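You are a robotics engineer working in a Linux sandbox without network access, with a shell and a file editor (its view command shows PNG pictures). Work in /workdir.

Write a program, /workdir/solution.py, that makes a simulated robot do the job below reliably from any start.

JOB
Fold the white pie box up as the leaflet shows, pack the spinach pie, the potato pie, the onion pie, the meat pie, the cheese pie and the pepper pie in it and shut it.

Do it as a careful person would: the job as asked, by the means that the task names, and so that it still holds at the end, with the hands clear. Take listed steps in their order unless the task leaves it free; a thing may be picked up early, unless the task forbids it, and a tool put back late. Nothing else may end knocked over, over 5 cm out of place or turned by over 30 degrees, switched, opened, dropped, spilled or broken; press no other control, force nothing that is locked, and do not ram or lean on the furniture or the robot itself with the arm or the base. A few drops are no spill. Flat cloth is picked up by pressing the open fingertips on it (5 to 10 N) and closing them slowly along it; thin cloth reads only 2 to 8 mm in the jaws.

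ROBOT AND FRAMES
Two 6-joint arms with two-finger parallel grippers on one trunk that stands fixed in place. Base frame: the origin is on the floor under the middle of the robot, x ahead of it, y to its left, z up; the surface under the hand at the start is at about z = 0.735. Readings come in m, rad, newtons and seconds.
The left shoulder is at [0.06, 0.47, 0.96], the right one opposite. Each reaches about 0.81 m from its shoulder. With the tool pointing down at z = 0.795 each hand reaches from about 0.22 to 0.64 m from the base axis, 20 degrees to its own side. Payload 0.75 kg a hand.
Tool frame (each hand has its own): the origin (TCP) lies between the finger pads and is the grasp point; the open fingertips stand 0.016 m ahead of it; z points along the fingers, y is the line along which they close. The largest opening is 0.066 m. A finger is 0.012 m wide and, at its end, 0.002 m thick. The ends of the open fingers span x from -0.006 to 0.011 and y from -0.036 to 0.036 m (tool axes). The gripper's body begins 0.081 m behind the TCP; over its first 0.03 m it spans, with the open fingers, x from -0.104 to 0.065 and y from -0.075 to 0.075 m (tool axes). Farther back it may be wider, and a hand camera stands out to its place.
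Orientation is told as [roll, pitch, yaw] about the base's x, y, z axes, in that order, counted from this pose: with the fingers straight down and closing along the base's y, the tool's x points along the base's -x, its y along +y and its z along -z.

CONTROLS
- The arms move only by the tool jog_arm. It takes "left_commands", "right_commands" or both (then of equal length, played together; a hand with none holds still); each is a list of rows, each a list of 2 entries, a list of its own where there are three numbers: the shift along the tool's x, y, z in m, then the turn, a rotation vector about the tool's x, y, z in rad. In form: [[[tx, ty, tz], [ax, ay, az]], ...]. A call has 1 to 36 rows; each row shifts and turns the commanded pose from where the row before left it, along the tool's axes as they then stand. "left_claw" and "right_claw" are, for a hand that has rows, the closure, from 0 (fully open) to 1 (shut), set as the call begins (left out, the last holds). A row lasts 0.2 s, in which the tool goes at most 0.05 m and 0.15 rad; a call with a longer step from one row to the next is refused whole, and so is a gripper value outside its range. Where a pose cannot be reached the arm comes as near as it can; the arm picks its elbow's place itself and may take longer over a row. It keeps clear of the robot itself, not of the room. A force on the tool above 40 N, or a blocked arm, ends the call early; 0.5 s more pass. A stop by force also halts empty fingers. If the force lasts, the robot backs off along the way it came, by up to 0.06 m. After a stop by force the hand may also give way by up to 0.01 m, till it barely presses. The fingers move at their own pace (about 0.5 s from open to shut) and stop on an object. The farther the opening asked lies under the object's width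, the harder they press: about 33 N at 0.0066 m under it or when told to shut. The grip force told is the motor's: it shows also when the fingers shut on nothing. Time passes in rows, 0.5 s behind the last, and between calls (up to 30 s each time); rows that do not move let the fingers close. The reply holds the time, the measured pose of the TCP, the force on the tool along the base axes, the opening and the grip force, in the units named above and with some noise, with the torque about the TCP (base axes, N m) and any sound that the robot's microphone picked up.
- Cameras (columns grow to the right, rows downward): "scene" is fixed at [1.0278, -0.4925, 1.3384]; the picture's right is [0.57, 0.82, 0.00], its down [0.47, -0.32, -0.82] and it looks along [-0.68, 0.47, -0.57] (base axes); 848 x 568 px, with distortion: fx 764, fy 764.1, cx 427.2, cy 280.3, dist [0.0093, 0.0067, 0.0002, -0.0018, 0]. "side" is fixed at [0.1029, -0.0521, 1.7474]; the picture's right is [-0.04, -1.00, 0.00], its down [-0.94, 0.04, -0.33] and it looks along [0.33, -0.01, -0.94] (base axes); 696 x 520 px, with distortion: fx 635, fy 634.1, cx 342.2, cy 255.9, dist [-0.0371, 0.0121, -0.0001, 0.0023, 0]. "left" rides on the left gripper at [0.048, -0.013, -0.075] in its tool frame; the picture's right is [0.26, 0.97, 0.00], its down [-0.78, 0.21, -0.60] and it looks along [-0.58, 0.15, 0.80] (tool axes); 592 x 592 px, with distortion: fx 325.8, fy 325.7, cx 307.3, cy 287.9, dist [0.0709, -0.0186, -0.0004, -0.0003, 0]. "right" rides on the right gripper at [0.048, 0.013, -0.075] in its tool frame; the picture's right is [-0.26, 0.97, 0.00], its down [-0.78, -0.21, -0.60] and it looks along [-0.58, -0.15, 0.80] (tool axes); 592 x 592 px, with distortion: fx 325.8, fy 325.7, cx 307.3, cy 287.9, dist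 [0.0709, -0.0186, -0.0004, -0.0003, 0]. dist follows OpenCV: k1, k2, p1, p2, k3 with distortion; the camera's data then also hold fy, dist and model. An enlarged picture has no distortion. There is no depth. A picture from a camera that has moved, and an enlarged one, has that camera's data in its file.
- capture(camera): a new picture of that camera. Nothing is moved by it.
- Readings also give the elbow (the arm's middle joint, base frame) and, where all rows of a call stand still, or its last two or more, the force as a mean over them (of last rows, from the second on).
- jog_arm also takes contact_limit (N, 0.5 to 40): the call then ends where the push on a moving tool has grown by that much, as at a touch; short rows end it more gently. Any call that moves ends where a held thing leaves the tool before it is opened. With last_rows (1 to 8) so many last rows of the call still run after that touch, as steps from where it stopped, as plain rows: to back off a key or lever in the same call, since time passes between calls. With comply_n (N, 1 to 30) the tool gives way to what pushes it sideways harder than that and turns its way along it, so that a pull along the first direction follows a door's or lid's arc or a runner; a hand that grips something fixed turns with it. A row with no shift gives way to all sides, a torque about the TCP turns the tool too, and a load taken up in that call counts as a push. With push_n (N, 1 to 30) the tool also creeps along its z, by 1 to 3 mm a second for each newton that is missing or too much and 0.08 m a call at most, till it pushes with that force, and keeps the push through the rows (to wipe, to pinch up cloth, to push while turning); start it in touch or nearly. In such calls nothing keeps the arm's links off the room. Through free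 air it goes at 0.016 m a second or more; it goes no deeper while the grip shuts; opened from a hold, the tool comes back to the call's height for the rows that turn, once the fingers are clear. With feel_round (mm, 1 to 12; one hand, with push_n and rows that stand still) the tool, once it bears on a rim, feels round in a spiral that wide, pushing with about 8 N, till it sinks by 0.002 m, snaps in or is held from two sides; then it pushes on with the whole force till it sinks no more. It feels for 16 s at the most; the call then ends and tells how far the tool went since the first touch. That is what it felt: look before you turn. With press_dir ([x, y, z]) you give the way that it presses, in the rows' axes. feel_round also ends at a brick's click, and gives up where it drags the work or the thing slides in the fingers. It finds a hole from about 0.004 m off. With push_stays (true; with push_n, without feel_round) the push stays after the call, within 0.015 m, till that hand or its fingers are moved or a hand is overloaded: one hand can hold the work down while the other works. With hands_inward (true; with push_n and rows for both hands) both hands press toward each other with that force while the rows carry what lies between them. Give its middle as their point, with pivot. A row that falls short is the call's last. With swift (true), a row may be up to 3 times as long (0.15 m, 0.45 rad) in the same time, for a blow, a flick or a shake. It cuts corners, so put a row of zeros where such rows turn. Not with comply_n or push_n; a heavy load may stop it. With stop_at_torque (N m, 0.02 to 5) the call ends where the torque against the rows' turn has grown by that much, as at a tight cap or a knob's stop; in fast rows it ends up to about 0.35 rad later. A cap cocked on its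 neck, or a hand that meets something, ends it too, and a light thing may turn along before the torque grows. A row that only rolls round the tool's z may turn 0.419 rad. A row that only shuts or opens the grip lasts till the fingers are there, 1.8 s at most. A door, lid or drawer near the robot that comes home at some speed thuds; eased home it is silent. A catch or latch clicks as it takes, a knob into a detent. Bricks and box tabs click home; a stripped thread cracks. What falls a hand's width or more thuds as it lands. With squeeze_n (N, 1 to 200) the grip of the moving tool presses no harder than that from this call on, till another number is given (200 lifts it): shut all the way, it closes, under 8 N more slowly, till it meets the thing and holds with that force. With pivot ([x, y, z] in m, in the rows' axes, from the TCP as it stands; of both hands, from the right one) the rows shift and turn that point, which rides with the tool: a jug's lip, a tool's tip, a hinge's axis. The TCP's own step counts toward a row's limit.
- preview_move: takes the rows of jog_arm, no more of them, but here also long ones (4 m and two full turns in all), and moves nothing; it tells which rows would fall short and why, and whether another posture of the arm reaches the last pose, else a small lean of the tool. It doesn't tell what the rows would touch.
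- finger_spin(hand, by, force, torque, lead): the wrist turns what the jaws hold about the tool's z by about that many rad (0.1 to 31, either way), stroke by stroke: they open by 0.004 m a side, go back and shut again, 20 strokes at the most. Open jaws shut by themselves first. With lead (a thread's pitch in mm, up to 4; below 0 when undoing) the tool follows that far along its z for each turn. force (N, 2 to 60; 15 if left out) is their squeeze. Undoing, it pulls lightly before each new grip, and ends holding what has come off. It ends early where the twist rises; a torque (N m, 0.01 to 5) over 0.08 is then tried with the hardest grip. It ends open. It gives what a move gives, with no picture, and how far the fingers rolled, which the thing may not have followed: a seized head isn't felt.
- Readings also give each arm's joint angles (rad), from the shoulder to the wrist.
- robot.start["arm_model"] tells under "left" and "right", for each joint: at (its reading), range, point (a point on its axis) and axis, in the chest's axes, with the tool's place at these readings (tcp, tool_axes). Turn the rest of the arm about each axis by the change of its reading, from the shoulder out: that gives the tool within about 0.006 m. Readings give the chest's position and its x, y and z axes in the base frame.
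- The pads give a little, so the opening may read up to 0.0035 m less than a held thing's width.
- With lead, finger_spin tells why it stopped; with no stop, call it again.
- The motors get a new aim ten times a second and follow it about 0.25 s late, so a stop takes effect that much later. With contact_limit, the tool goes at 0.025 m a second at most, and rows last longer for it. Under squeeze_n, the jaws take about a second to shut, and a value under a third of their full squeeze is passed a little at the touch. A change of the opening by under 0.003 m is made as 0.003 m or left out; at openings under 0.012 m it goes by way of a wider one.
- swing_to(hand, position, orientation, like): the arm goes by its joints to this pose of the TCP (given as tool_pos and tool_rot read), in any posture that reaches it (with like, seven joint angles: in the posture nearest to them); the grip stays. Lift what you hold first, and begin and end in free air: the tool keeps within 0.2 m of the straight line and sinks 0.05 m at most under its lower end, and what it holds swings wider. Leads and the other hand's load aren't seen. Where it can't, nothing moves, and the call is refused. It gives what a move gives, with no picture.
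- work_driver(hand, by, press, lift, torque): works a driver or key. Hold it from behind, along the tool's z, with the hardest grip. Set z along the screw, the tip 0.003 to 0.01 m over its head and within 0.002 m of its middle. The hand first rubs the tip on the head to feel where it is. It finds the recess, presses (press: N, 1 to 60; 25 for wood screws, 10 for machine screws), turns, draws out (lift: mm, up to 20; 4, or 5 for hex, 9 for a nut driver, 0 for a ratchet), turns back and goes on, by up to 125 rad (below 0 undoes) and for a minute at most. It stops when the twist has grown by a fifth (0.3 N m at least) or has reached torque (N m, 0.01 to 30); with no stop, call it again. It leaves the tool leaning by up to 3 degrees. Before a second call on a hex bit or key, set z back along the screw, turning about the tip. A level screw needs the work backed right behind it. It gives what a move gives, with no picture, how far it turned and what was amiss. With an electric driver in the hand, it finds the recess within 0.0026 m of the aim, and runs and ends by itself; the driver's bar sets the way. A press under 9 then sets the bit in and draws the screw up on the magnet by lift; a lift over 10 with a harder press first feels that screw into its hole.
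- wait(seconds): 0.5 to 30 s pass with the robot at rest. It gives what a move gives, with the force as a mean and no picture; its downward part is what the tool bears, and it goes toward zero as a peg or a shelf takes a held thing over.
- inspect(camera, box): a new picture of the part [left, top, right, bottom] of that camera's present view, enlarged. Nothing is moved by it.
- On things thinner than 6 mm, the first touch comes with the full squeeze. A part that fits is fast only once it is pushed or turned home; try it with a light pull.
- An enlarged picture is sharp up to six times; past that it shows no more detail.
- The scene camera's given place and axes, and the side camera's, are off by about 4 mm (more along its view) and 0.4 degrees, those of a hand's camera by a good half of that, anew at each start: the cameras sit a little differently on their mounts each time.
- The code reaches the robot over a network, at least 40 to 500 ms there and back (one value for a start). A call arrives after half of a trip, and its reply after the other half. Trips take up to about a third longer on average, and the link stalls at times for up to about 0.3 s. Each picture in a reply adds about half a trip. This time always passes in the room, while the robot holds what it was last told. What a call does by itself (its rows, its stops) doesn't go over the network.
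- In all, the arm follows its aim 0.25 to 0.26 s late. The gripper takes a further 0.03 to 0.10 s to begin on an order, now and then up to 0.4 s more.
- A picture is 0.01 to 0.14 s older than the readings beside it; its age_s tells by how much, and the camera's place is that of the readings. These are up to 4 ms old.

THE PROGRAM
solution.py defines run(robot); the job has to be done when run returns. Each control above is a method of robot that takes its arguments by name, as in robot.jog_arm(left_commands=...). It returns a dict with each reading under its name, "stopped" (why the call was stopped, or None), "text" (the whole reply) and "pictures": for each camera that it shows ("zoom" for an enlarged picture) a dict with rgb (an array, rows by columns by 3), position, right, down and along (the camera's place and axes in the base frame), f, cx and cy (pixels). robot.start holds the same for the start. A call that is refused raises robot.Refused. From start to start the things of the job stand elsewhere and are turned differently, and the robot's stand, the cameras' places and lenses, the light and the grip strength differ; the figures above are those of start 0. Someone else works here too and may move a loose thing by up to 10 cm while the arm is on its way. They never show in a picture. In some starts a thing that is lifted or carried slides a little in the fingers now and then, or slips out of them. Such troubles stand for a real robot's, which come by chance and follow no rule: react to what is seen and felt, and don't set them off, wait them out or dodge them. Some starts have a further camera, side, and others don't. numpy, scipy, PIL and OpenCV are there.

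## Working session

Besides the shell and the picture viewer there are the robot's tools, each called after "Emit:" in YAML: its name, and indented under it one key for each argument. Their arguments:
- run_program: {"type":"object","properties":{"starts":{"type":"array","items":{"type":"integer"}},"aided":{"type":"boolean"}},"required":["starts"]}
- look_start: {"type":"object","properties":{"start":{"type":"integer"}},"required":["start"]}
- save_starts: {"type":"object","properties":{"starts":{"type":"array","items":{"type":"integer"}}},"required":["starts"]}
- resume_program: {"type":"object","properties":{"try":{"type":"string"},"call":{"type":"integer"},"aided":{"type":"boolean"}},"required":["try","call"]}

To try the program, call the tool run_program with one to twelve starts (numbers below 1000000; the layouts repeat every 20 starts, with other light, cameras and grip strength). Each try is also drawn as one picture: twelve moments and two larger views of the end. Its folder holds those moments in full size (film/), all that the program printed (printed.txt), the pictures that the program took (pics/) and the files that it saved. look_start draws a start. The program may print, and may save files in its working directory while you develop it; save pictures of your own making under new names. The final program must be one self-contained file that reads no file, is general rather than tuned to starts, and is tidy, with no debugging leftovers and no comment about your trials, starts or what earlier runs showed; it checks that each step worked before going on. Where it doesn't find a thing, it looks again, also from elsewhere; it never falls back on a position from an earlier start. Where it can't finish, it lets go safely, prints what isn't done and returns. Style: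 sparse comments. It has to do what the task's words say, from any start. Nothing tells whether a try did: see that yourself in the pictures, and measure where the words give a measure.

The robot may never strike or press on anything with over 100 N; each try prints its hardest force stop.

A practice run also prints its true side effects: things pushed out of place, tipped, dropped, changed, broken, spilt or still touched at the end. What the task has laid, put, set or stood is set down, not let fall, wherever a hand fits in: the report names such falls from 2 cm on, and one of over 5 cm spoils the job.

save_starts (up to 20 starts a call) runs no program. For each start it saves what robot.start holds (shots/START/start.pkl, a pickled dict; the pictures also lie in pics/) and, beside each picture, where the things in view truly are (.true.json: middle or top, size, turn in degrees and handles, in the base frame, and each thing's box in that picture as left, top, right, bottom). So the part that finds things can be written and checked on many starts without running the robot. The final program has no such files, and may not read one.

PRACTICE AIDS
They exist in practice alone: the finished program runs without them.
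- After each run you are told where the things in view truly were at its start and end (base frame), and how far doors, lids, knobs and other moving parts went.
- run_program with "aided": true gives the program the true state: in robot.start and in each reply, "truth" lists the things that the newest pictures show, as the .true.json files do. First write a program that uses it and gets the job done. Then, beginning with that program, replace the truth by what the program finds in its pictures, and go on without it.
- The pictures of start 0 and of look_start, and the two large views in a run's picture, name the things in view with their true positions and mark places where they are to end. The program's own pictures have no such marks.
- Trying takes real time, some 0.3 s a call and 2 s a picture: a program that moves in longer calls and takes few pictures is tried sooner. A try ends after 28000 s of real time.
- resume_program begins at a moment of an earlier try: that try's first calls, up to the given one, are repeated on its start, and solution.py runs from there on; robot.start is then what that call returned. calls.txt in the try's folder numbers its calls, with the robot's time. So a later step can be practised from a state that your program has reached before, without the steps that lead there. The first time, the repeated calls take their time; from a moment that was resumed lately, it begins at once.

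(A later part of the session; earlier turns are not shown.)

```bash
cd /workdir && ls && ls src && wc -l src/*.py
```

```text
__pycache__
build.sh
clear.py
dry.py
go.sh
kin.py
lg.sh
pics
pnp.pkl
q.py
res.sh
runs
shots
show.py
solution.py
src
start0
t_blank.py
t_cal.py
t_ev.py
t_fing.py
t_fr2.py
t_fr3.py
t_fric.py
t_model.py
t_n.py
t_pie.py
t_pie2.py
t_pnp.py
t_q.py
t_tr.py
t_track.py
t_v.py
tools.py
tr.py
a_core.py
b_box.py
c_see.py
c_track.py
c_vpie.py
d_arm.py
e_cal.py
f_job.py
g_fold.py
h_lid.py
i_pack.py
x_dev.py
x_exp.py
x_exp1.py
x_exp2.py
x_exp3.py
x_flaps1.py
x_flaps2.py
x_fork.py
x_fric.py
   120 src/a_core.py
   154 src/b_box.py
   127 src/c_see.py
   218 src/c_track.py
    81 src/c_vpie.py
   222 src/d_arm.py
    51 src/e_cal.py
   268 src/f_job.py
   252 src/g_fold.py
   169 src/h_lid.py
   195 src/i_pack.py
   249 src/x_dev.py
    35 src/x_exp.py
    40 src/x_exp1.py
    29 src/x_exp2.py
    14 src/x_exp3.py
    31 src/x_flaps1.py
    77 src/x_flaps2.py
    36 src/x_fork.py
    15 src/x_fric.py
  2383 total
```

```bash
cd /workdir && cat src/a_core.py src/b_box.py
```

```text
import re
from collections import namedtuple
from contextlib import suppress
from copy import copy
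from itertools import product

import numpy as np
import cv2
from scipy.optimize import least_squares
from scipy.spatial.transform import Rotation as Rot

DOWN = np.diag([-1.0, 1.0, -1.0])
TIP = 0.016
EX, EY, EZ = np.eye(3)
COMPASS = np.array([[np.cos(a), np.sin(a)] for a in np.radians(np.arange(0, 360, 7.5))])


def rotv(v):
    return cv2.Rodrigues(np.asarray(v, float))[0]


def logr(R):
    return Rot.from_matrix(R).as_rotvec()


def unit(v):
    v = np.asarray(v, float)
    return v / np.linalg.norm(v)


def pose(p, R=np.eye(3)):
    T = np.eye(4)
    T[:3, :3], T[:3, 3] = R, p
    return T


def inv(T):
    return pose(-T[:3, :3].T @ T[:3, 3], T[:3, :3].T)


def apply(T, P):
    return np.asarray(P, float) @ T[:3, :3].T + T[:3, 3]


def turn_about(point, axis, angle):
    R = rotv(np.asarray(axis, float) * angle)
    return pose(point - R @ point, R)


def up(T, height):
    return pose(EZ * height) @ T


def back(T, distance):
    return T @ pose(-EZ * distance)


def blend(A, B, s):
    return pose(A[:3, 3] + s * (B[:3, 3] - A[:3, 3]), A[:3, :3] @ rotv(s * logr(A[:3, :3].T @ B[:3, :3])))


def line(A, B, step=0.03, turn=0.12):
    n = max(np.linalg.norm(B[:3, 3] - A[:3, 3]) / step, np.linalg.norm(logr(A[:3, :3].T @ B[:3, :3])) / turn)
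    n = max(1, int(np.ceil(n - 1e-9)))
    return [blend(A, B, (i + 1) / n) for i in range(n)]


def grid(centre, half, cell):
    steps = np.arange(-half, half + cell / 2, cell)
    return np.stack(np.meshgrid(steps, steps), -1) + centre


def apart(A, B):
    return np.linalg.norm(A[:3, 3] - B[:3, 3])


def aim(heading, lean, roll=0.0):
    """Tool axes: fingers lean from straight down toward the heading; the camera is below them at roll 0."""
    h, l, r = np.radians([heading, lean, roll])
    return rotv(EZ * h) @ rotv(-EY * l) @ DOWN @ rotv(EZ * r)


class Chain:
    """Kinematics of one arm from the robot's own description."""

    def __init__(self, model, chest):
        keep = [0, 1, 3, 4, 5, 6]
        self.keep = keep
        self.at = np.array(model['at'])[keep]
        self.range = np.array(model['range'])[keep]
        self.point = np.array(model['point'])[keep] + chest
        self.axis = np.array([unit(model['axis'][i]) for i in keep])
        u, _, vt = np.linalg.svd(np.array(model['tool_axes']).T)
        self.home = pose(np.array(model['tcp']) + chest, u @ vt)

    def frames(self, q):
        T, pts, axes = np.eye(4), [], []
        for p, a, d in zip(self.point, self.axis, q - self.at):
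            pts.append(apply(T, p))
            axes.append(T[:3, :3] @ a)
            T = T @ turn_about(p, a, d)
        return T @ self.home, np.array(pts), np.array(axes)

    def fk(self, q):
        return self.frames(q)[0]

    def jac(self, q):
        T, pts, axes = self.frames(q)
        return T, np.vstack([np.cross(axes, T[:3, 3] - pts).T, axes.T])

    def ik(self, goal, q):
        q = np.array(q, float)
        for _ in range(60):
            T, J = self.jac(q)
            e = np.r_[goal[:3, 3] - T[:3, 3], logr(goal[:3, :3] @ T[:3, :3].T)]
            if np.abs(e).max() < 1e-4:
                break
            d = J.T @ np.linalg.solve(J @ J.T + 1e-4 * np.eye(6), e)
            q = np.clip(q + d * min(1, 0.3 / np.abs(d).max()), *self.range.T)
        return q, np.abs(e).max()


# The blank, in mm: u across it, v along it toward the lid; the origin is in the middle of the floor panel.
CARD, TABLE = 0.003, 0.735


def _mirror(points):
    return [(-u, v) for u, v in reversed(points)]


def _panels():
    def both(half):
        return half + _mirror(half)

    panels = {
        'floor': (None, None, both([(91.5, -96.5), (91.5, 96.5)])),
        'front': ('floor', ((0, -96.5), (-1, 0)), both([(92.7, -140.7), (92.7, -96.5)])),
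        'top': ('front', ((0, -140.7), (-1, 0)), both([(88.6, -147.3), (89, -140.7)])),
        'inner': ('top', ((0, -147.3), (-1, 0)), both([(85.7, -187.3), (88.6, -147.3)])),
        'back': ('floor', ((0, 96.5), (1, 0)), both([(91.5, 96.5), (91.5, 139.7)])),
        'lid': ('back', ((0, 139.5), (1, 0)), both([(87.8, 139.7), (87.8, 322.4)])),
        'lip': ('lid', ((0, 321.5), (1, 0)), both([(82.1, 322.4), (70.8, 356.8)])),
    }
    for s in (1, -1):
        def side(points):
            return points if s > 0 else _mirror(points)
        panels['side', s] = ('floor', ((91.5 * s, 0), (0, -s)),
                             side([(91.5, -93.5), (134.6, -93.5), (134.6, 93.7), (91.5, 93.7)]))
        panels['ear', s] = (('side', s), ((0, -93.2), (-1, 0)),
                            side([(94.8, -149), (122.4, -149), (132.5, -129.5), (132.5, -93.5), (94.8, -93.5)]))
        panels['heel', s] = (('side', s), ((0, 93.2), (1, 0)),
                             side([(94.6, 93.7), (132.5, 93.7), (132.5, 124), (122.4, 143.8), (94.6, 143.8)]))
        panels['wing', s] = ('lid', ((86.8 * s, 0), (0, -s)),
                             side([(87.8, 145.8), (96, 148.8), (104.5, 155.8), (113.2, 167.2), (121.9, 183), (121.9, 302.1),
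                                   (87.8, 315.2)]))
    out = {}
    for name, (parent, hinge, outline) in panels.items():
        if hinge:
            hinge = (np.r_[hinge[0], 0] / 1000, np.r_[hinge[1], 0.0])
        out[name] = (parent, hinge, np.array(outline) / 1000)
    return out


PANELS = _panels()
SLOTS = [np.array([(a, -93), (a, -88.2), (b, -88.2), (b, -93)]) / 1000 for a, b in ((32.2, 68.5), (-68.5, -32.2))]
TABS = [np.array([(a, -187.3), (a + 1.5, -190.6), (b - 1.5, -190.6), (b, -187.3)]) / 1000
        for a, b in ((32.5, 68.5), (-68.5, -32.5))]


def panel_frames(angles):
    """Each panel's pose in the box frame for fold angles in degrees."""
    frames = {}
    for name, (parent, hinge, _) in PANELS.items():
        if parent is None:
            frames[name] = np.eye(4)
        else:
            frames[name] = frames[parent] @ turn_about(*hinge, np.radians(angles.get(name, 0.0)))
    return frames


def _inside(outline, xy, margin=0.0):
    edge = np.roll(outline, -1, 0) - outline
    normal = np.c_[edge[:, 1], -edge[:, 0]] / np.linalg.norm(edge, axis=1)[:, None]
    return (xy @ normal.T - (outline * normal).sum(1) < margin).all(1)


def _free_edges(step=0.004):
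    """Points along the cut edges of each panel, with their outward normals."""
    out = {}
    for name, (_, _, outline) in PANELS.items():
        loops = [outline] + (SLOTS if name == 'floor' else TABS if name == 'inner' else [])
        pts, normals = [], []
        for loop in loops:
            for a, b in zip(loop, np.roll(loop, -1, 0)):
                length = np.linalg.norm(b - a)
                n = int(round(length / step))
                for i in range(n):
                    pts.append(a + (b - a) * (i + 0.5) / n)
                    normals.append(np.array([b[1] - a[1], a[0] - b[0]]) / length)
        pts, normals = np.array(pts), np.array(normals)
        beyond = pts + 0.0004 * normals
        joined = np.any([_inside(p[2], beyond) for p in PANELS.values()] + [_inside(t, beyond) for t in TABS], 0)
        joined &= ~np.any([_inside(s[::-1], beyond) for s in SLOTS], 0)
        out[name] = (pts, normals, ~joined)
    return out


EDGES = _free_edges()


class View:
    """One picture with its lens; T is the camera's pose as the robot gives it."""

    def __init__(self, picture):
        self.rgb = picture['rgb']
        axes = np.c_[picture['right'], picture['down'], picture['along']]
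        u, _, vt = np.linalg.svd(axes)
        self.T = pose(picture['position'], u @ vt)
        self.f = np.array([picture['f'], picture.get('fy', picture['f'])])
        self.c = np.array([picture['cx'], picture['cy']])
        dist = picture.get('dist')
        self.dist = np.zeros(5) if dist is None else np.asarray(dist, float)
        self.size = np.array(self.rgb.shape[1::-1])

    def pixels(self, P):
        """Pixels of points given in the camera's frame."""
        z = np.maximum(P[..., 2], 1e-3)
        x, y = np.clip(P[..., 0] / z, -1.3, 1.3), np.clip(P[..., 1] / z, -1.3, 1.3)
        k1, k2, p1, p2, k3 = self.dist
        r2 = x * x + y * y
        g = 1 + r2 * (k1 + r2 * (k2 + r2 * k3))
        xd = x * g + 2 * p1 * x * y + p2 * (r2 + 2 * x * x)
        yd = y * g + p1 * (r2 + 2 * y * y) + 2 * p2 * x * y
        return np.stack([xd, yd], -1) * self.f + self.c

    def rays(self, px):
        K = np.array([[self.f[0], 0, self.c[0]], [0, self.f[1], self.c[1]], [0, 0, 1]])
        xy = cv2.undistortPoints(np.asarray(px, float).reshape(-1, 1, 2), K, self.dist).reshape(-1, 2)
        return np.c_[xy, np.ones(len(xy))]

    def within(self, px, margin=2):
        return ((px >= margin) & (px <= self.size - 1 - margin)).all(-1)


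def sample(image, px):
    px = px.astype(np.float32)
    flat = px.reshape(-1, px.shape[-2], 2)
    out = cv2.remap(image, flat[..., 0], flat[..., 1], cv2.INTER_LINEAR, borderMode=cv2.BORDER_REPLICATE)
    return out.reshape(px.shape[:-1] + image.shape[2:])


CORNERS = {name: np.array([[u, v, z] for u, v in outline for z in (-CARD / 2, CARD / 2)])
           for name, (_, _, outline) in PANELS.items()}


def placed(state):
    """Each panel's pose in the room, the box resting on the table.

    A state holds x and y in m and, in degrees, yaw, roll (far side up), pitch (front up) and the folds."""
    yaw, roll, pitch = np.radians([state.get(key, 0.0) for key in ('yaw', 'roll', 'pitch')])
    T = pose([state['x'], state['y'], 0], rotv(EZ * yaw) @ rotv(-EY * roll) @ rotv(-EX * pitch))
    frames = {name: T @ F for name, F in panel_frames(state).items()}
    lowest = min(apply(F, CORNERS[name])[:, 2].min() for name, F in frames.items())
    return {name: pose(EZ * (TABLE - lowest + state.get('rise', 0.0))) @ F for name, F in frames.items()}


def between(a, b, s):
    return {**a, **{key: a.get(key, 0.0) + s * (value - a.get(key, 0.0)) for key, value in b.items()}}


def crease(name, along=0.0):
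    """A frame on a panel's crease, in the panel's own: x runs to its free edge, z out of its inner face."""
    point, axis = PANELS[name][1]
    return pose(point + np.abs(axis) * along / 1000, np.c_[np.cross(-axis, EZ), -axis, EZ])
```

```bash
cd /workdir && cat src/c_see.py src/c_track.py src/c_vpie.py
```

```text
def edge_peaks(strength, steps):
    """Sub-pixel place and height of the strongest response in each row."""
    k = np.clip(strength.argmax(1), 1, strength.shape[1] - 2)
    i = np.arange(len(k))
    a, b, c = strength[i, k - 1], strength[i, k], strength[i, k + 1]
    shift = np.clip(0.5 * (a - c) / np.minimum(a - 2 * b + c, -1e-6), -1, 1)
    return steps[k] + shift * (steps[1] - steps[0]), b


def finger_edges(opening):
    """Points on the outline that the fingers show to their own camera, and the outline's direction there."""
    pts, along = [], []
    near, far = np.array([0.0079, opening / 2, TIP]), np.array([-0.0016, opening / 2, TIP])
    for s in (-1, 1):
        for start, way, spread, flip in ((near, -EX, np.linspace(0.0015, 0.008, 7), 1),
                                         (far, np.array([-0.357, 0.096, -1]), np.linspace(0.002, 0.035, 12), 1),
                                         (near + 0.0031 * EY, np.array([0.201, 0.438, -1]),
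                                          np.linspace(0.002, 0.025, 10), -1)):
            pts += [(start + way * t) * [1, s, 1] for t in spread]
            along += [way * [1, s, 1] * flip * s] * len(spread)
    return np.array(pts), np.array(along)


def fit_mount(views, mount, opening):
    """Corrects the camera's place on the hand by where the open fingers appear."""
    P, along = finger_edges(opening)
    X, t = inv(mount), np.zeros(3)
    images = [cv2.GaussianBlur(v.rgb[..., 0].astype(np.float32), (0, 0), 0.7) for v in views]
    for reach in (22, 14, 8, 4, 3):
        px = views[0].pixels(apply(X, P + t))
        d = views[0].pixels(apply(X, P + t + along * 0.0005)) - px
        n = np.c_[-d[:, 1], d[:, 0]] / np.linalg.norm(d, axis=1)[:, None]
        steps = np.arange(-reach - 1, reach + 1.1, 0.5)
        found = []
        for image in images:
            profile = np.minimum(sample(image, px[:, None] + steps[:, None] * n[:, None]), 200)
            rise = (profile[:, 4:] - profile[:, :-4]) * (profile[:, :-4].min(1, keepdims=True) < 80)
            found.append(edge_peaks(rise * np.clip((130 - profile[:, :-4]) / 30, 0, 1), steps[2:-2]))

        def misfit(x):
            moved = ((views[0].pixels(apply(X, P + x)) - px) * n).sum(1)
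            return np.r_[np.concatenate([(moved - at)[height > 20] for at, height in found]), x / 0.01]
        t = least_squares(misfit, t, loss='cauchy', f_scale=max(0.4, reach / 6), x_scale=0.001).x
    return pose(-t) @ mount


def card_votes(view, camera, P):
    """+1 where the points P look like white card, -1 where like wood, 0 where hidden or unseen."""
    Q = apply(inv(camera), P)
    px = view.pixels(Q)
    rgb = sample(cv2.GaussianBlur(view.rgb, (0, 0), 1), px).astype(np.float32) + 4
    vote = np.clip((0.72 - np.log(rgb[..., 0] / rgb[..., 2])) / 0.2, -1, 1)
    lit = np.where(vote > 0, np.clip((rgb[..., 1] - 85) / 30, 0, 1), np.clip((rgb[..., 0] - 65) / 25, 0, 1))
    return vote * lit * (view.within(px) & (Q[..., 2] > 0.03))


def find_blank(views):
    """Rough pose of the flat blank from (view, camera pose) pairs."""
    cell, half = 0.005, 80
    xs, ys = np.arange(-0.25, 1.1, cell), np.arange(-0.7, 0.85, cell)
    P = np.stack(list(np.meshgrid(xs, ys)) + [np.full((len(ys), len(xs)), TABLE + CARD)], -1)
    votes = np.clip(sum(card_votes(v, T, P) for v, T in views), -1, 1).astype(np.float32)
    best = (-1.0, None)
    for yaw in np.radians(np.arange(-180, 180, 3)):
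        R = rotv(EZ * yaw)[:2, :2]
        shape = np.zeros((2 * half + 1,) * 2, np.uint8)
        for _, _, outline in PANELS.values():
            cv2.fillConvexPoly(shape, np.round((outline @ R.T / cell + half) * 16).astype(np.int32), 1, shift=4)
        disc = cv2.getStructuringElement(cv2.MORPH_ELLIPSE, (11, 11))
        ring, core = cv2.dilate(shape, disc) - shape, cv2.erode(shape, disc)
        kernel = (shape - 0.7 * core - ring).astype(np.float32)
        _, score, _, (i, j) = cv2.minMaxLoc(cv2.matchTemplate(votes, kernel, cv2.TM_CCORR))
        score /= np.abs(kernel).sum()
        if score > best[0]:
            best = (score, pose([xs[i + half], ys[j + half], TABLE + CARD / 2], rotv(EZ * yaw)))
    return best[1]


FLAT_POINTS = np.vstack([np.c_[p[cut], np.full(cut.sum(), CARD / 2)] for p, _, cut in EDGES.values()])
FLAT_NORMALS = np.vstack([np.c_[n[cut], np.zeros(cut.sum())] for _, n, cut in EDGES.values()])


def image_normals(view, Q, along, outward):
    px = view.pixels(Q)
    d = view.pixels(Q + 0.0005 * along) - px
    n = np.c_[d[:, 1], -d[:, 0]] / (np.linalg.norm(d, axis=1)[:, None] + 1e-9)
    return px, n * np.where(((view.pixels(Q + 0.0005 * outward) - px) * n).sum(1) < 0, -1, 1)[:, None]


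def fit_flat(view, C):
    """Fits C, the flat blank's pose in the camera's frame, to its outline; also gives the matched edge points."""
    image = cv2.GaussianBlur(view.rgb.astype(np.float32), (0, 0), 0.7)
    for reach in (30, 20, 12, 8, 5, 4, 3):
        Q = apply(C, FLAT_POINTS)
        px, n = image_normals(view, Q, np.cross(EZ, FLAT_NORMALS) @ C[:3, :3].T, FLAT_NORMALS @ C[:3, :3].T)
        steps = np.arange(-reach - 3, reach + 3.1, 0.5)
        profile = sample(image, px[:, None] + steps[:, None] * n[:, None])
        beyond = profile[:, np.minimum(np.arange(len(steps) - 4) + 10, len(steps) - 1)]
        wood = (beyond[..., 0] > (55 if reach > 5 else 42)) & (beyond[..., 0] > 1.45 * beyond[..., 2])
        drop = (profile[:, :-4, 2] - profile[:, 4:, 2]) * (1 - 0.3 * np.abs(steps[2:-2]) / reach)
        at, height = edge_peaks(drop * (wood | (reach < 6) & (beyond[..., 0] > 60)), steps[2:-2])
        target = px + at[:, None] * n
        ok = (height > 22) & view.within(target, 4) & view.within(px, 4) & (Q[:, 2] > 0.03)
        P, target, n = FLAT_POINTS[ok], target[ok], n[ok]

        def misfit(x):
            moved = view.pixels(apply(pose(x[:3], rotv(x[3:])) @ C, P))
            return np.r_[((moved - target) * n).sum(1), x[:3] * (reach * 100 if reach > 8 else 50), x[3:] * 10]
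        fit = least_squares(misfit, np.zeros(6), loss='cauchy', f_scale=max(0.6, reach / 5),
                            x_scale=[0.001] * 3 + [0.005] * 3, max_nfev=15)
        C = pose(fit.x[:3], rotv(fit.x[3:])) @ C
    good = np.abs(fit.fun[:-6]) < 1.0
    return C, (P[good], target[good], n[good]), good.mean() if len(good) else 0.0


def table_edge(view, camera):
    """The y at which the table top ends on the left, or None."""
    xs, ys = np.arange(0.31, 0.56, 0.003), np.arange(0.25, 0.6, 0.001)
    Q = apply(inv(camera), np.stack(list(np.meshgrid(ys, xs))[::-1] + [np.full((len(xs), len(ys)), TABLE)], -1))
    px = view.pixels(Q)
    rgb = sample(cv2.GaussianBlur(view.rgb, (0, 0), 1), px).astype(np.float32) + 4
    woody, lit = np.log(rgb[..., 0] / rgb[..., 2]), view.within(px) & (rgb[..., 0] > 50)
    drop = np.clip(woody[:, :-6] - woody[:, 6:], 0, 1) * lit[:, :-6] * lit[:, 6:] * (woody[:, :-6] > 0.7)
    at, height = edge_peaks(np.sqrt(drop).mean(0)[None], ys[3:-3])
    return at[0] if height[0] > 0.2 else None


def _prisms():
    """Each panel as planes (normals, offsets), and which of them are white rather than cut."""
    out = {}
    for name, (_, _, outline) in PANELS.items():
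        edge = np.roll(outline, -1, 0) - outline
        sides = np.c_[edge[:, 1], -edge[:, 0]] / np.linalg.norm(edge, axis=1)[:, None]
        _, normals, cut = EDGES[name]
        white = [cut[normals @ n > 0.9999].mean() < 0.5 if (normals @ n > 0.9999).any() else False for n in sides]
        out[name] = (np.vstack([np.c_[sides, np.zeros(len(sides))], EZ, -EZ]),
                     np.r_[(outline * sides).sum(1), CARD / 2, CARD / 2], np.r_[white, True, True])
    return out


PRISMS = _prisms()
RIM_PANEL = np.concatenate([np.full(2 * len(p), k) for k, (p, _, _) in enumerate(EDGES.values())])
RIM_POINT = np.vstack([np.c_[p, np.full(len(p), z)] for p, _, _ in EDGES.values() for z in (-CARD / 2, CARD / 2)])
RIM_ALONG = np.vstack([np.c_[-n[:, 1], n[:, 0], np.zeros(len(n))] for _, n, _ in EDGES.values() for _ in range(2)])
POSE_KEYS = ('x', 'y', 'yaw', 'roll', 'pitch', 'rise')
FOLDS = [name for name in PANELS if name != 'floor']


def carried_by(name):
    """A panel and all that hang on it."""
    return [name] + [child for other in FOLDS if PANELS[other][0] == name for child in carried_by(other)]


def rim_points(frames, index):
    F = np.array(list(frames.values()))[RIM_PANEL[index]]
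    return np.einsum('nij,nj->ni', F[:, :3, :3], RIM_POINT[index]) + F[:, :3, 3]


def cast(frames, rays):
    """For rays from the frames' origin: how far each goes to the card, and whether it meets a white face."""
    depth, white = np.full(len(rays), np.inf), np.zeros(len(rays), bool)
    for name, F in frames.items():
        normals, offsets, faces = PRISMS[name]
        normals = normals @ F[:3, :3].T
        slope = normals @ rays.T + 1e-12
        t = (offsets + normals @ F[:3, 3])[:, None] / slope
        entries = np.where(slope < 0, t, -np.inf)
        entry = entries.max(0)
        hit = (entry > 0) & (entry < depth) & (entry < np.where(slope > 0, t, np.inf).min(0))
        depth[hit], white[hit] = entry[hit], faces[entries[:, hit].argmax(0)]
    return depth, white


class Sight:
    """A picture made ready for matching; slack is how far its camera may be off, in m and in rad."""

    def __init__(self, view, camera, slack):
        self.view, self.camera, self.slack = view, camera, np.repeat(slack, 3)
        rgb = cv2.GaussianBlur(view.rgb.astype(np.float32), (0, 0), 0.9)
        self.whiteness = np.log(rgb[..., 2] + 8) - 0.5 * np.log(rgb[..., 0] + 8)
        dark = (rgb.max(2) < 0.31 * np.percentile(rgb[..., 0], 90)).astype(np.uint8)
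        hands = cv2.dilate(cv2.morphologyEx(dark, cv2.MORPH_OPEN, np.ones((9, 9))), np.ones((9, 9)))
        self.clear = np.pad(1 - hands[4:-4, 4:-4], 4).astype(np.float32)

    def rims(self, frames, among=None):
        """Rim points with white card to one side only: their numbers, pixels, normals out of the white, and weights."""
        view, I = self.view, inv(self.camera)
        frames = {name: I @ F for name, F in frames.items()}
        index = np.arange(len(RIM_PANEL)) if among is None else among
        Q = rim_points(frames, index)
        along = np.einsum('nij,nj->ni', np.array(list(frames.values()))[RIM_PANEL[index], :3, :3], RIM_ALONG[index])
        keep = view.within(view.pixels(Q), -20) & (Q[:, 2] > 0.03)
        keep[keep] = cast(frames, Q[keep])[0] > 1 - 0.0008 / Q[keep, 2]
        index, Q, along = index[keep], Q[keep], along[keep]
        aside = np.cross(Q, along)
        aside *= (1.5 * Q[:, 2] / view.f[0] / (np.linalg.norm(aside, axis=1) + 1e-9))[:, None]
        side = cast(frames, Q - aside)[1].astype(int) - cast(frames, Q + aside)[1]
        index, Q, along, aside = (a[side != 0] for a in (index, Q, along, aside * side[:, None]))
        px, n = image_normals(view, Q, along, aside / np.linalg.norm(aside, axis=1)[:, None])
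        return index, px, n, np.minimum(np.linalg.norm(view.pixels(Q + 0.004 * along) - px, axis=1) / 4, 1)

    def profiles(self, px, n, reach):
        """Along each normal, pixel by pixel: by how much the whiteness drops, and whether the place is in view."""
        if not len(px):
            return np.zeros((2, 0, 2 * reach + 1))
        spots = px[:, None] + np.arange(-reach - 1.5, reach + 2)[:, None] * n[:, None]
        values = sample(self.whiteness, spots)
        clear = sample(self.clear, (spots[:, 1:-2] + spots[:, 2:-1]) / 2)
        return (values[:, :-3] - values[:, 3:]) * clear, clear

    def pixels(self, frames, index, nudge=np.zeros(6)):
        return self.view.pixels(apply(inv(self.camera @ pose(nudge[:3], rotv(nudge[3:]))), rim_points(frames, index)))

    def edges(self):
        """For twelve directions, how much each pixel speaks for an edge nearby that faces that way."""
        dx, dy = (cv2.Sobel(self.whiteness, cv2.CV_32F, *order, scale=-3 / 8) for order in ((1, 0), (0, 1)))
        drops = [np.clip((dx * c + dy * s - 0.7 * np.abs(dy * c - dx * s)) / 0.15, 0, 1) for c, s in COMPASS[::4].astype(np.float32)]
        return np.array([(cv2.blur(cv2.dilate(drop, np.ones((7, 7))), (7, 7)) - 0.5) * self.clear for drop in drops])


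def merit(drop, clear, blur):
    """How much each place of a profile speaks for an edge there or within blur pixels, and how much against."""
    strength = np.clip(drop / 0.2, 0, 1).astype(np.float32)
    if blur and len(strength):
        strength = cv2.blur(cv2.dilate(strength, np.ones((1, blur // 2 * 2 + 1))), (blur // 2 * 2 + 1, 1))
    return (strength - 0.5) * clear


def search_table(sights, state):
    """The state in which the box, slid and turned on the table, best fits the pictures."""
    moves = np.pad(grid(0, 0.13, 0.005).reshape(-1, 1, 2), ((0, 0), (0, 0), (0, 1)))
    edges, best = [sight.edges() for sight in sights], (-np.inf, state)
    for turn in range(-24, 25, 3):
        turned = {**state, 'yaw': state['yaw'] + turn}
        frames, score = placed(turned), np.zeros(len(moves))
        for sight, table in zip(sights, edges):
            index, _, n, weight = (part[::3] for part in sight.rims(frames))
            px = sight.view.pixels(apply(inv(sight.camera), rim_points(frames, index) + moves))
            column, row = np.moveaxis(np.clip(np.rint(px).astype(int), 0, sight.view.size - 1), -1, 0)
            score += table[(n @ COMPASS[::4].T).argmax(1), row, column] @ weight
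        if score.max() > best[0]:
            dx, dy, _ = moves[score.argmax(), 0]
            best = (score.max(), {**turned, 'x': state['x'] + dx, 'y': state['y'] + dy})
    return best[1]


class Match:
    """Fits the state of the box to its rims in several pictures; spread says how far each value may be off."""

    def __init__(self, sights, state, spread):
        self.sights, self.spread = [copy(sight) for sight in sights], spread
        self.prior = {key: state.get(key, 0.0) for key in (*POSE_KEYS, *FOLDS)}
        self.state = dict(self.prior)
        self.nudges = [np.zeros(6) for _ in sights]

    def linearised(self, keys):
        """For each picture its rims, and by how many pixels they move for one spread of each value."""
        frames = placed(self.state)
        steps = [0.01 if self.state[key] >= 0 else -0.01 for key in keys]
        moved = [placed({**self.state, key: self.state[key] + step * self.spread[key]}) for key, step in zip(keys, steps)]
        for sight in self.sights:
            index, px, n, weight = sight.rims(frames)
            J = np.array([((sight.pixels(other, index) - px) * n).sum(1) / step for other, step in zip(moved, steps)])
            yield sight, index, px, n, weight, J.T

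    def shift(self, keys, x):
        for key, value in zip(keys, x):
            self.state[key] += value * self.spread[key]

    def offsets(self, keys):
        return np.array([(self.state[key] - self.prior[key]) / self.spread[key] for key in keys])

    def search_pose(self, keys):
        rng = np.random.default_rng(0)
        for scale in (1.0, 0.5, 0.25):
            trials = np.vstack([np.zeros(len(keys)), rng.normal(0, scale, (1200, len(keys)))])
            score = -((trials + self.offsets(keys)) ** 2).sum(1)
            for sight, _, px, n, weight, J in self.linearised(keys):
                if len(px):
                    usual = scale * np.sqrt((J ** 2).sum(1).mean())
                    reach = int(min(3 * usual, 120)) + 4
                    table = merit(*sight.profiles(px, n, reach), int(usual / 3) + 3)
                    at = np.clip(np.rint(J @ trials.T).astype(int) + reach, 0, 2 * reach)
                    score += weight @ np.take_along_axis(table, at, 1)
            self.shift(keys, trials[score.argmax()])

    def search_fold(self, name):
        among = np.flatnonzero(np.isin(RIM_PANEL, [list(PANELS).index(k) for k in carried_by(name)]))
        step = 1.5 if name in ('back', 'lid') else 3
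        angles = self.prior[name] + np.arange(-2.5 * self.spread[name], 2.5 * self.spread[name] + 0.1, step)
        angles = angles[(angles > -15) & (angles < 130)]
        scores = []
        for angle in angles:
            frames, score = placed({**self.state, name: angle}), -0.5 * ((angle - self.prior[name]) / self.spread[name]) ** 2
            for sight in self.sights:
                _, px, n, weight = sight.rims(frames, among)
                score += weight @ merit(*sight.profiles(px, n, 4), 4)[:, 4]
            scores.append(score)
        self.state[name] = angles[np.argmax(scores)]

    def refine(self, reaches):
        keys = list(self.spread)
        size = len(keys) + 6 * len(self.sights)
        for reach in reaches:
            A, b, w, self.seen = [], [], [], []
            for k, (sight, index, px, n, weight, J) in enumerate(self.linearised(keys)):
                drop, clear = sight.profiles(px, n, reach + 1)
                at, height = edge_peaks(drop * (1 - 0.4 * np.abs(np.linspace(-1, 1, 2 * reach + 3))), np.arange(-reach - 1, reach + 2))
                found, frames = height > 0.07, placed(self.state)
                rows = np.zeros((len(px), size))
                rows[:, :len(keys)] = J
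                for i, e in enumerate(np.diag(sight.slack)):
                    rows[:, len(keys) + 6 * k + i] = ((sight.pixels(frames, index, 0.01 * e) - px) * n).sum(1) * 100
                A.append(rows[found]), b.append(at[found]), w.append((weight * np.minimum(height / 0.2, 1))[found])
                self.seen.append((index, weight * clear[:, reach + 1], found & (np.abs(at) < 2)))
            A, b, w = np.vstack(A), np.concatenate(b), np.concatenate(w) * 0.25
            start, x = np.concatenate([self.offsets(keys)] + self.nudges), np.zeros(size)
            for scale in (reach, reach / 2, reach / 3, reach / 4):
                W = w / (1 + ((A @ x - b) / max(scale, 0.8)) ** 2) ** 2
                H = A.T @ (A * W[:, None]) + np.eye(size)
                x = np.linalg.solve(H, A.T @ (W * b) - start)
            self.shift(keys, x)
            for sight, nudge, d in zip(self.sights, self.nudges, x[len(keys):].reshape(-1, 6)):
                nudge += d
                sight.camera = sight.camera @ pose(d[:3] * sight.slack[:3], rotv(d[3:] * sight.slack[3:]))
        self.doubt = {key: s * self.spread[key] for key, s in zip(keys, np.sqrt(np.diag(np.linalg.inv(H))))}

    def support(self, names=PANELS):
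        """How many rim points of these panels should show, and which share of them does."""
        wanted = [list(PANELS).index(name) for name in names]
        index, weight, found = (np.concatenate(part) for part in zip(*self.seen))
        weight = weight * np.isin(RIM_PANEL[index], wanted)
        return weight.sum(), weight @ found / (weight.sum() + 1e-9)

    def fit(self):
        self.search_pose([key for key in POSE_KEYS if key in self.spread])
        loose = [name for name in FOLDS if self.spread.get(name, 0) > 5]
        if loose:
            self.refine((4,))
        for name in loose:
            self.search_fold(name)
        self.refine((7, 5, 4, 3))
        return self


PIE_FOOT = TABLE + 0.004
# By the number of corners: the radius through their centres, and the middle and half the height of the outline.
PIE_SHAPES = {3: (0.0146, 0.008, 0.004), 4: (0.0135, 0.011, 0.008)}
PIE_ROUND = 0.012
# Each pie's corners, and the logarithm of red over green in its filling.
PIES = {'spinach': (3, 0.02), 'potato': (3, 0.28), 'onion': (3, 0.6), 'meat': (4, 0.44), 'cheese': (4, 0.14), 'pepper': (4, 0.75)}
Pie = namedtuple('Pie', 'name corners place yaw score counter')


def pie_reach(corners, yaw, directions):
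    """How far a pie with a side along yaw reaches from its middle in the given directions."""
    angles = np.radians(yaw + 90 + (np.arange(corners) + 0.5) * 360 / corners)
    return PIE_SHAPES[corners][0] * (directions @ np.array([np.cos(angles), np.sin(angles)])).max(-1) + PIE_ROUND


def distinct(pies):
    kept = []
    for pie in sorted(pies, key=lambda pie: -pie.score):
        if all(np.linalg.norm(pie.place - other.place) > 0.033 for other in kept):
            kept.append(pie)
    return kept


class Counter:
    """A hand's picture, read for pies."""

    def __init__(self, view, camera):
        self.view, self.camera = view, camera
        self.rgb = cv2.GaussianBlur(view.rgb.astype(np.float32), (0, 0), 1) + 8
        self.dark = 0.31 * np.percentile(self.rgb[..., 0], 90)

    def colours(self, xy, height=0.009):
        """Logarithms of red, green and blue over the given places, and where these show."""
        Q = apply(inv(self.camera), np.concatenate([xy, np.full(xy.shape[:-1] + (1,), PIE_FOOT + height)], -1))
        px = self.view.pixels(Q)
        rgb = sample(self.rgb, px)
        r, g, b = np.moveaxis(np.log(rgb), -1, 0)
        return r, g, b, self.view.within(px) & (Q[..., 2] > 0.03) & (rgb[..., 0] > self.dark)

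    def crust(self, xy):
        """About 1 on crust, 0 on wood and where nothing shows, -1 on tray and card."""
        r, g, b, shown = self.colours(xy)
        return ((np.clip(2 * g - r - b, 0, 0.6) / 0.6 + np.clip(r - b - 0.4, 0, 1) - 1) * shown).astype(np.float32)

    def clutter(self, xy):
        """Which share of these places shows anything but tray or card."""
        r, _, b, shown = self.colours(xy)
        return np.mean(np.where(shown, r - b > 0.9, 0.1))

    def fit(self, near):
        field, cells = self.crust(grid(near, 0.052, 0.001)), grid(0, 0.04, 0.001) @ COMPASS.T
        slant = (near - self.camera[:2, 3]) / (self.camera[2, 3] - PIE_FOOT)
        best = (-1.0,)
        for corners, (_, _, smear) in PIE_SHAPES.items():
            for yaw in range(0, 360 // corners, 5):
                beyond = (cells - pie_reach(corners, yaw, COMPASS) - smear * np.abs(COMPASS @ slant)).max(2)
                inner, outer = (np.clip(s * beyond / 0.001, 0, 1) * (np.abs(beyond) < 0.004) for s in (-1, 1))
                crust, around = (cv2.matchTemplate(field, (ring / ring.sum()).astype(np.float32), cv2.TM_CCORR) for ring in (inner, outer))
                _, score, _, at = cv2.minMaxLoc((crust - around) / (1 - np.minimum(around, 0)))
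                best = max(best, (score, corners, yaw, at))
        score, corners, yaw, at = best
        place = near + np.array(at) * 0.001 - 0.012 - slant * (PIE_SHAPES[corners][1] - 0.009)
        r, g, _, _ = self.colours(grid(place, 0.003 if corners == 3 else 0.009, 0.001), 0.016)
        name = min(PIES, key=lambda name: (PIES[name][0] != corners, abs(PIES[name][1] - np.median(r - g))))
        return Pie(name, corners, place, yaw, score, self)

    def pies(self, centre, half):
        """The pies within half of a place, the clearest first."""
        xy, radius = grid(centre, half, 0.003), np.linalg.norm(grid(0, 0.039, 0.003), axis=2)
        kernel = ((radius > 0.014) & (radius < 0.024)) - 0.5 * ((radius > 0.031) & (radius < 0.038))
        likely = cv2.filter2D(np.maximum(self.crust(xy), 0), -1, kernel / (kernel > 0).sum(), borderType=cv2.BORDER_CONSTANT)
        found = []
        for _ in range(14):
            _, score, _, (i, j) = cv2.minMaxLoc(likely)
            if score < 0.2:
                break
            found.append(self.fit(xy[j, i]))
            likely[np.linalg.norm(xy - xy[j, i], axis=2) < 0.025] = 0
        return distinct([pie for pie in found if pie.score > 0.55])
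```

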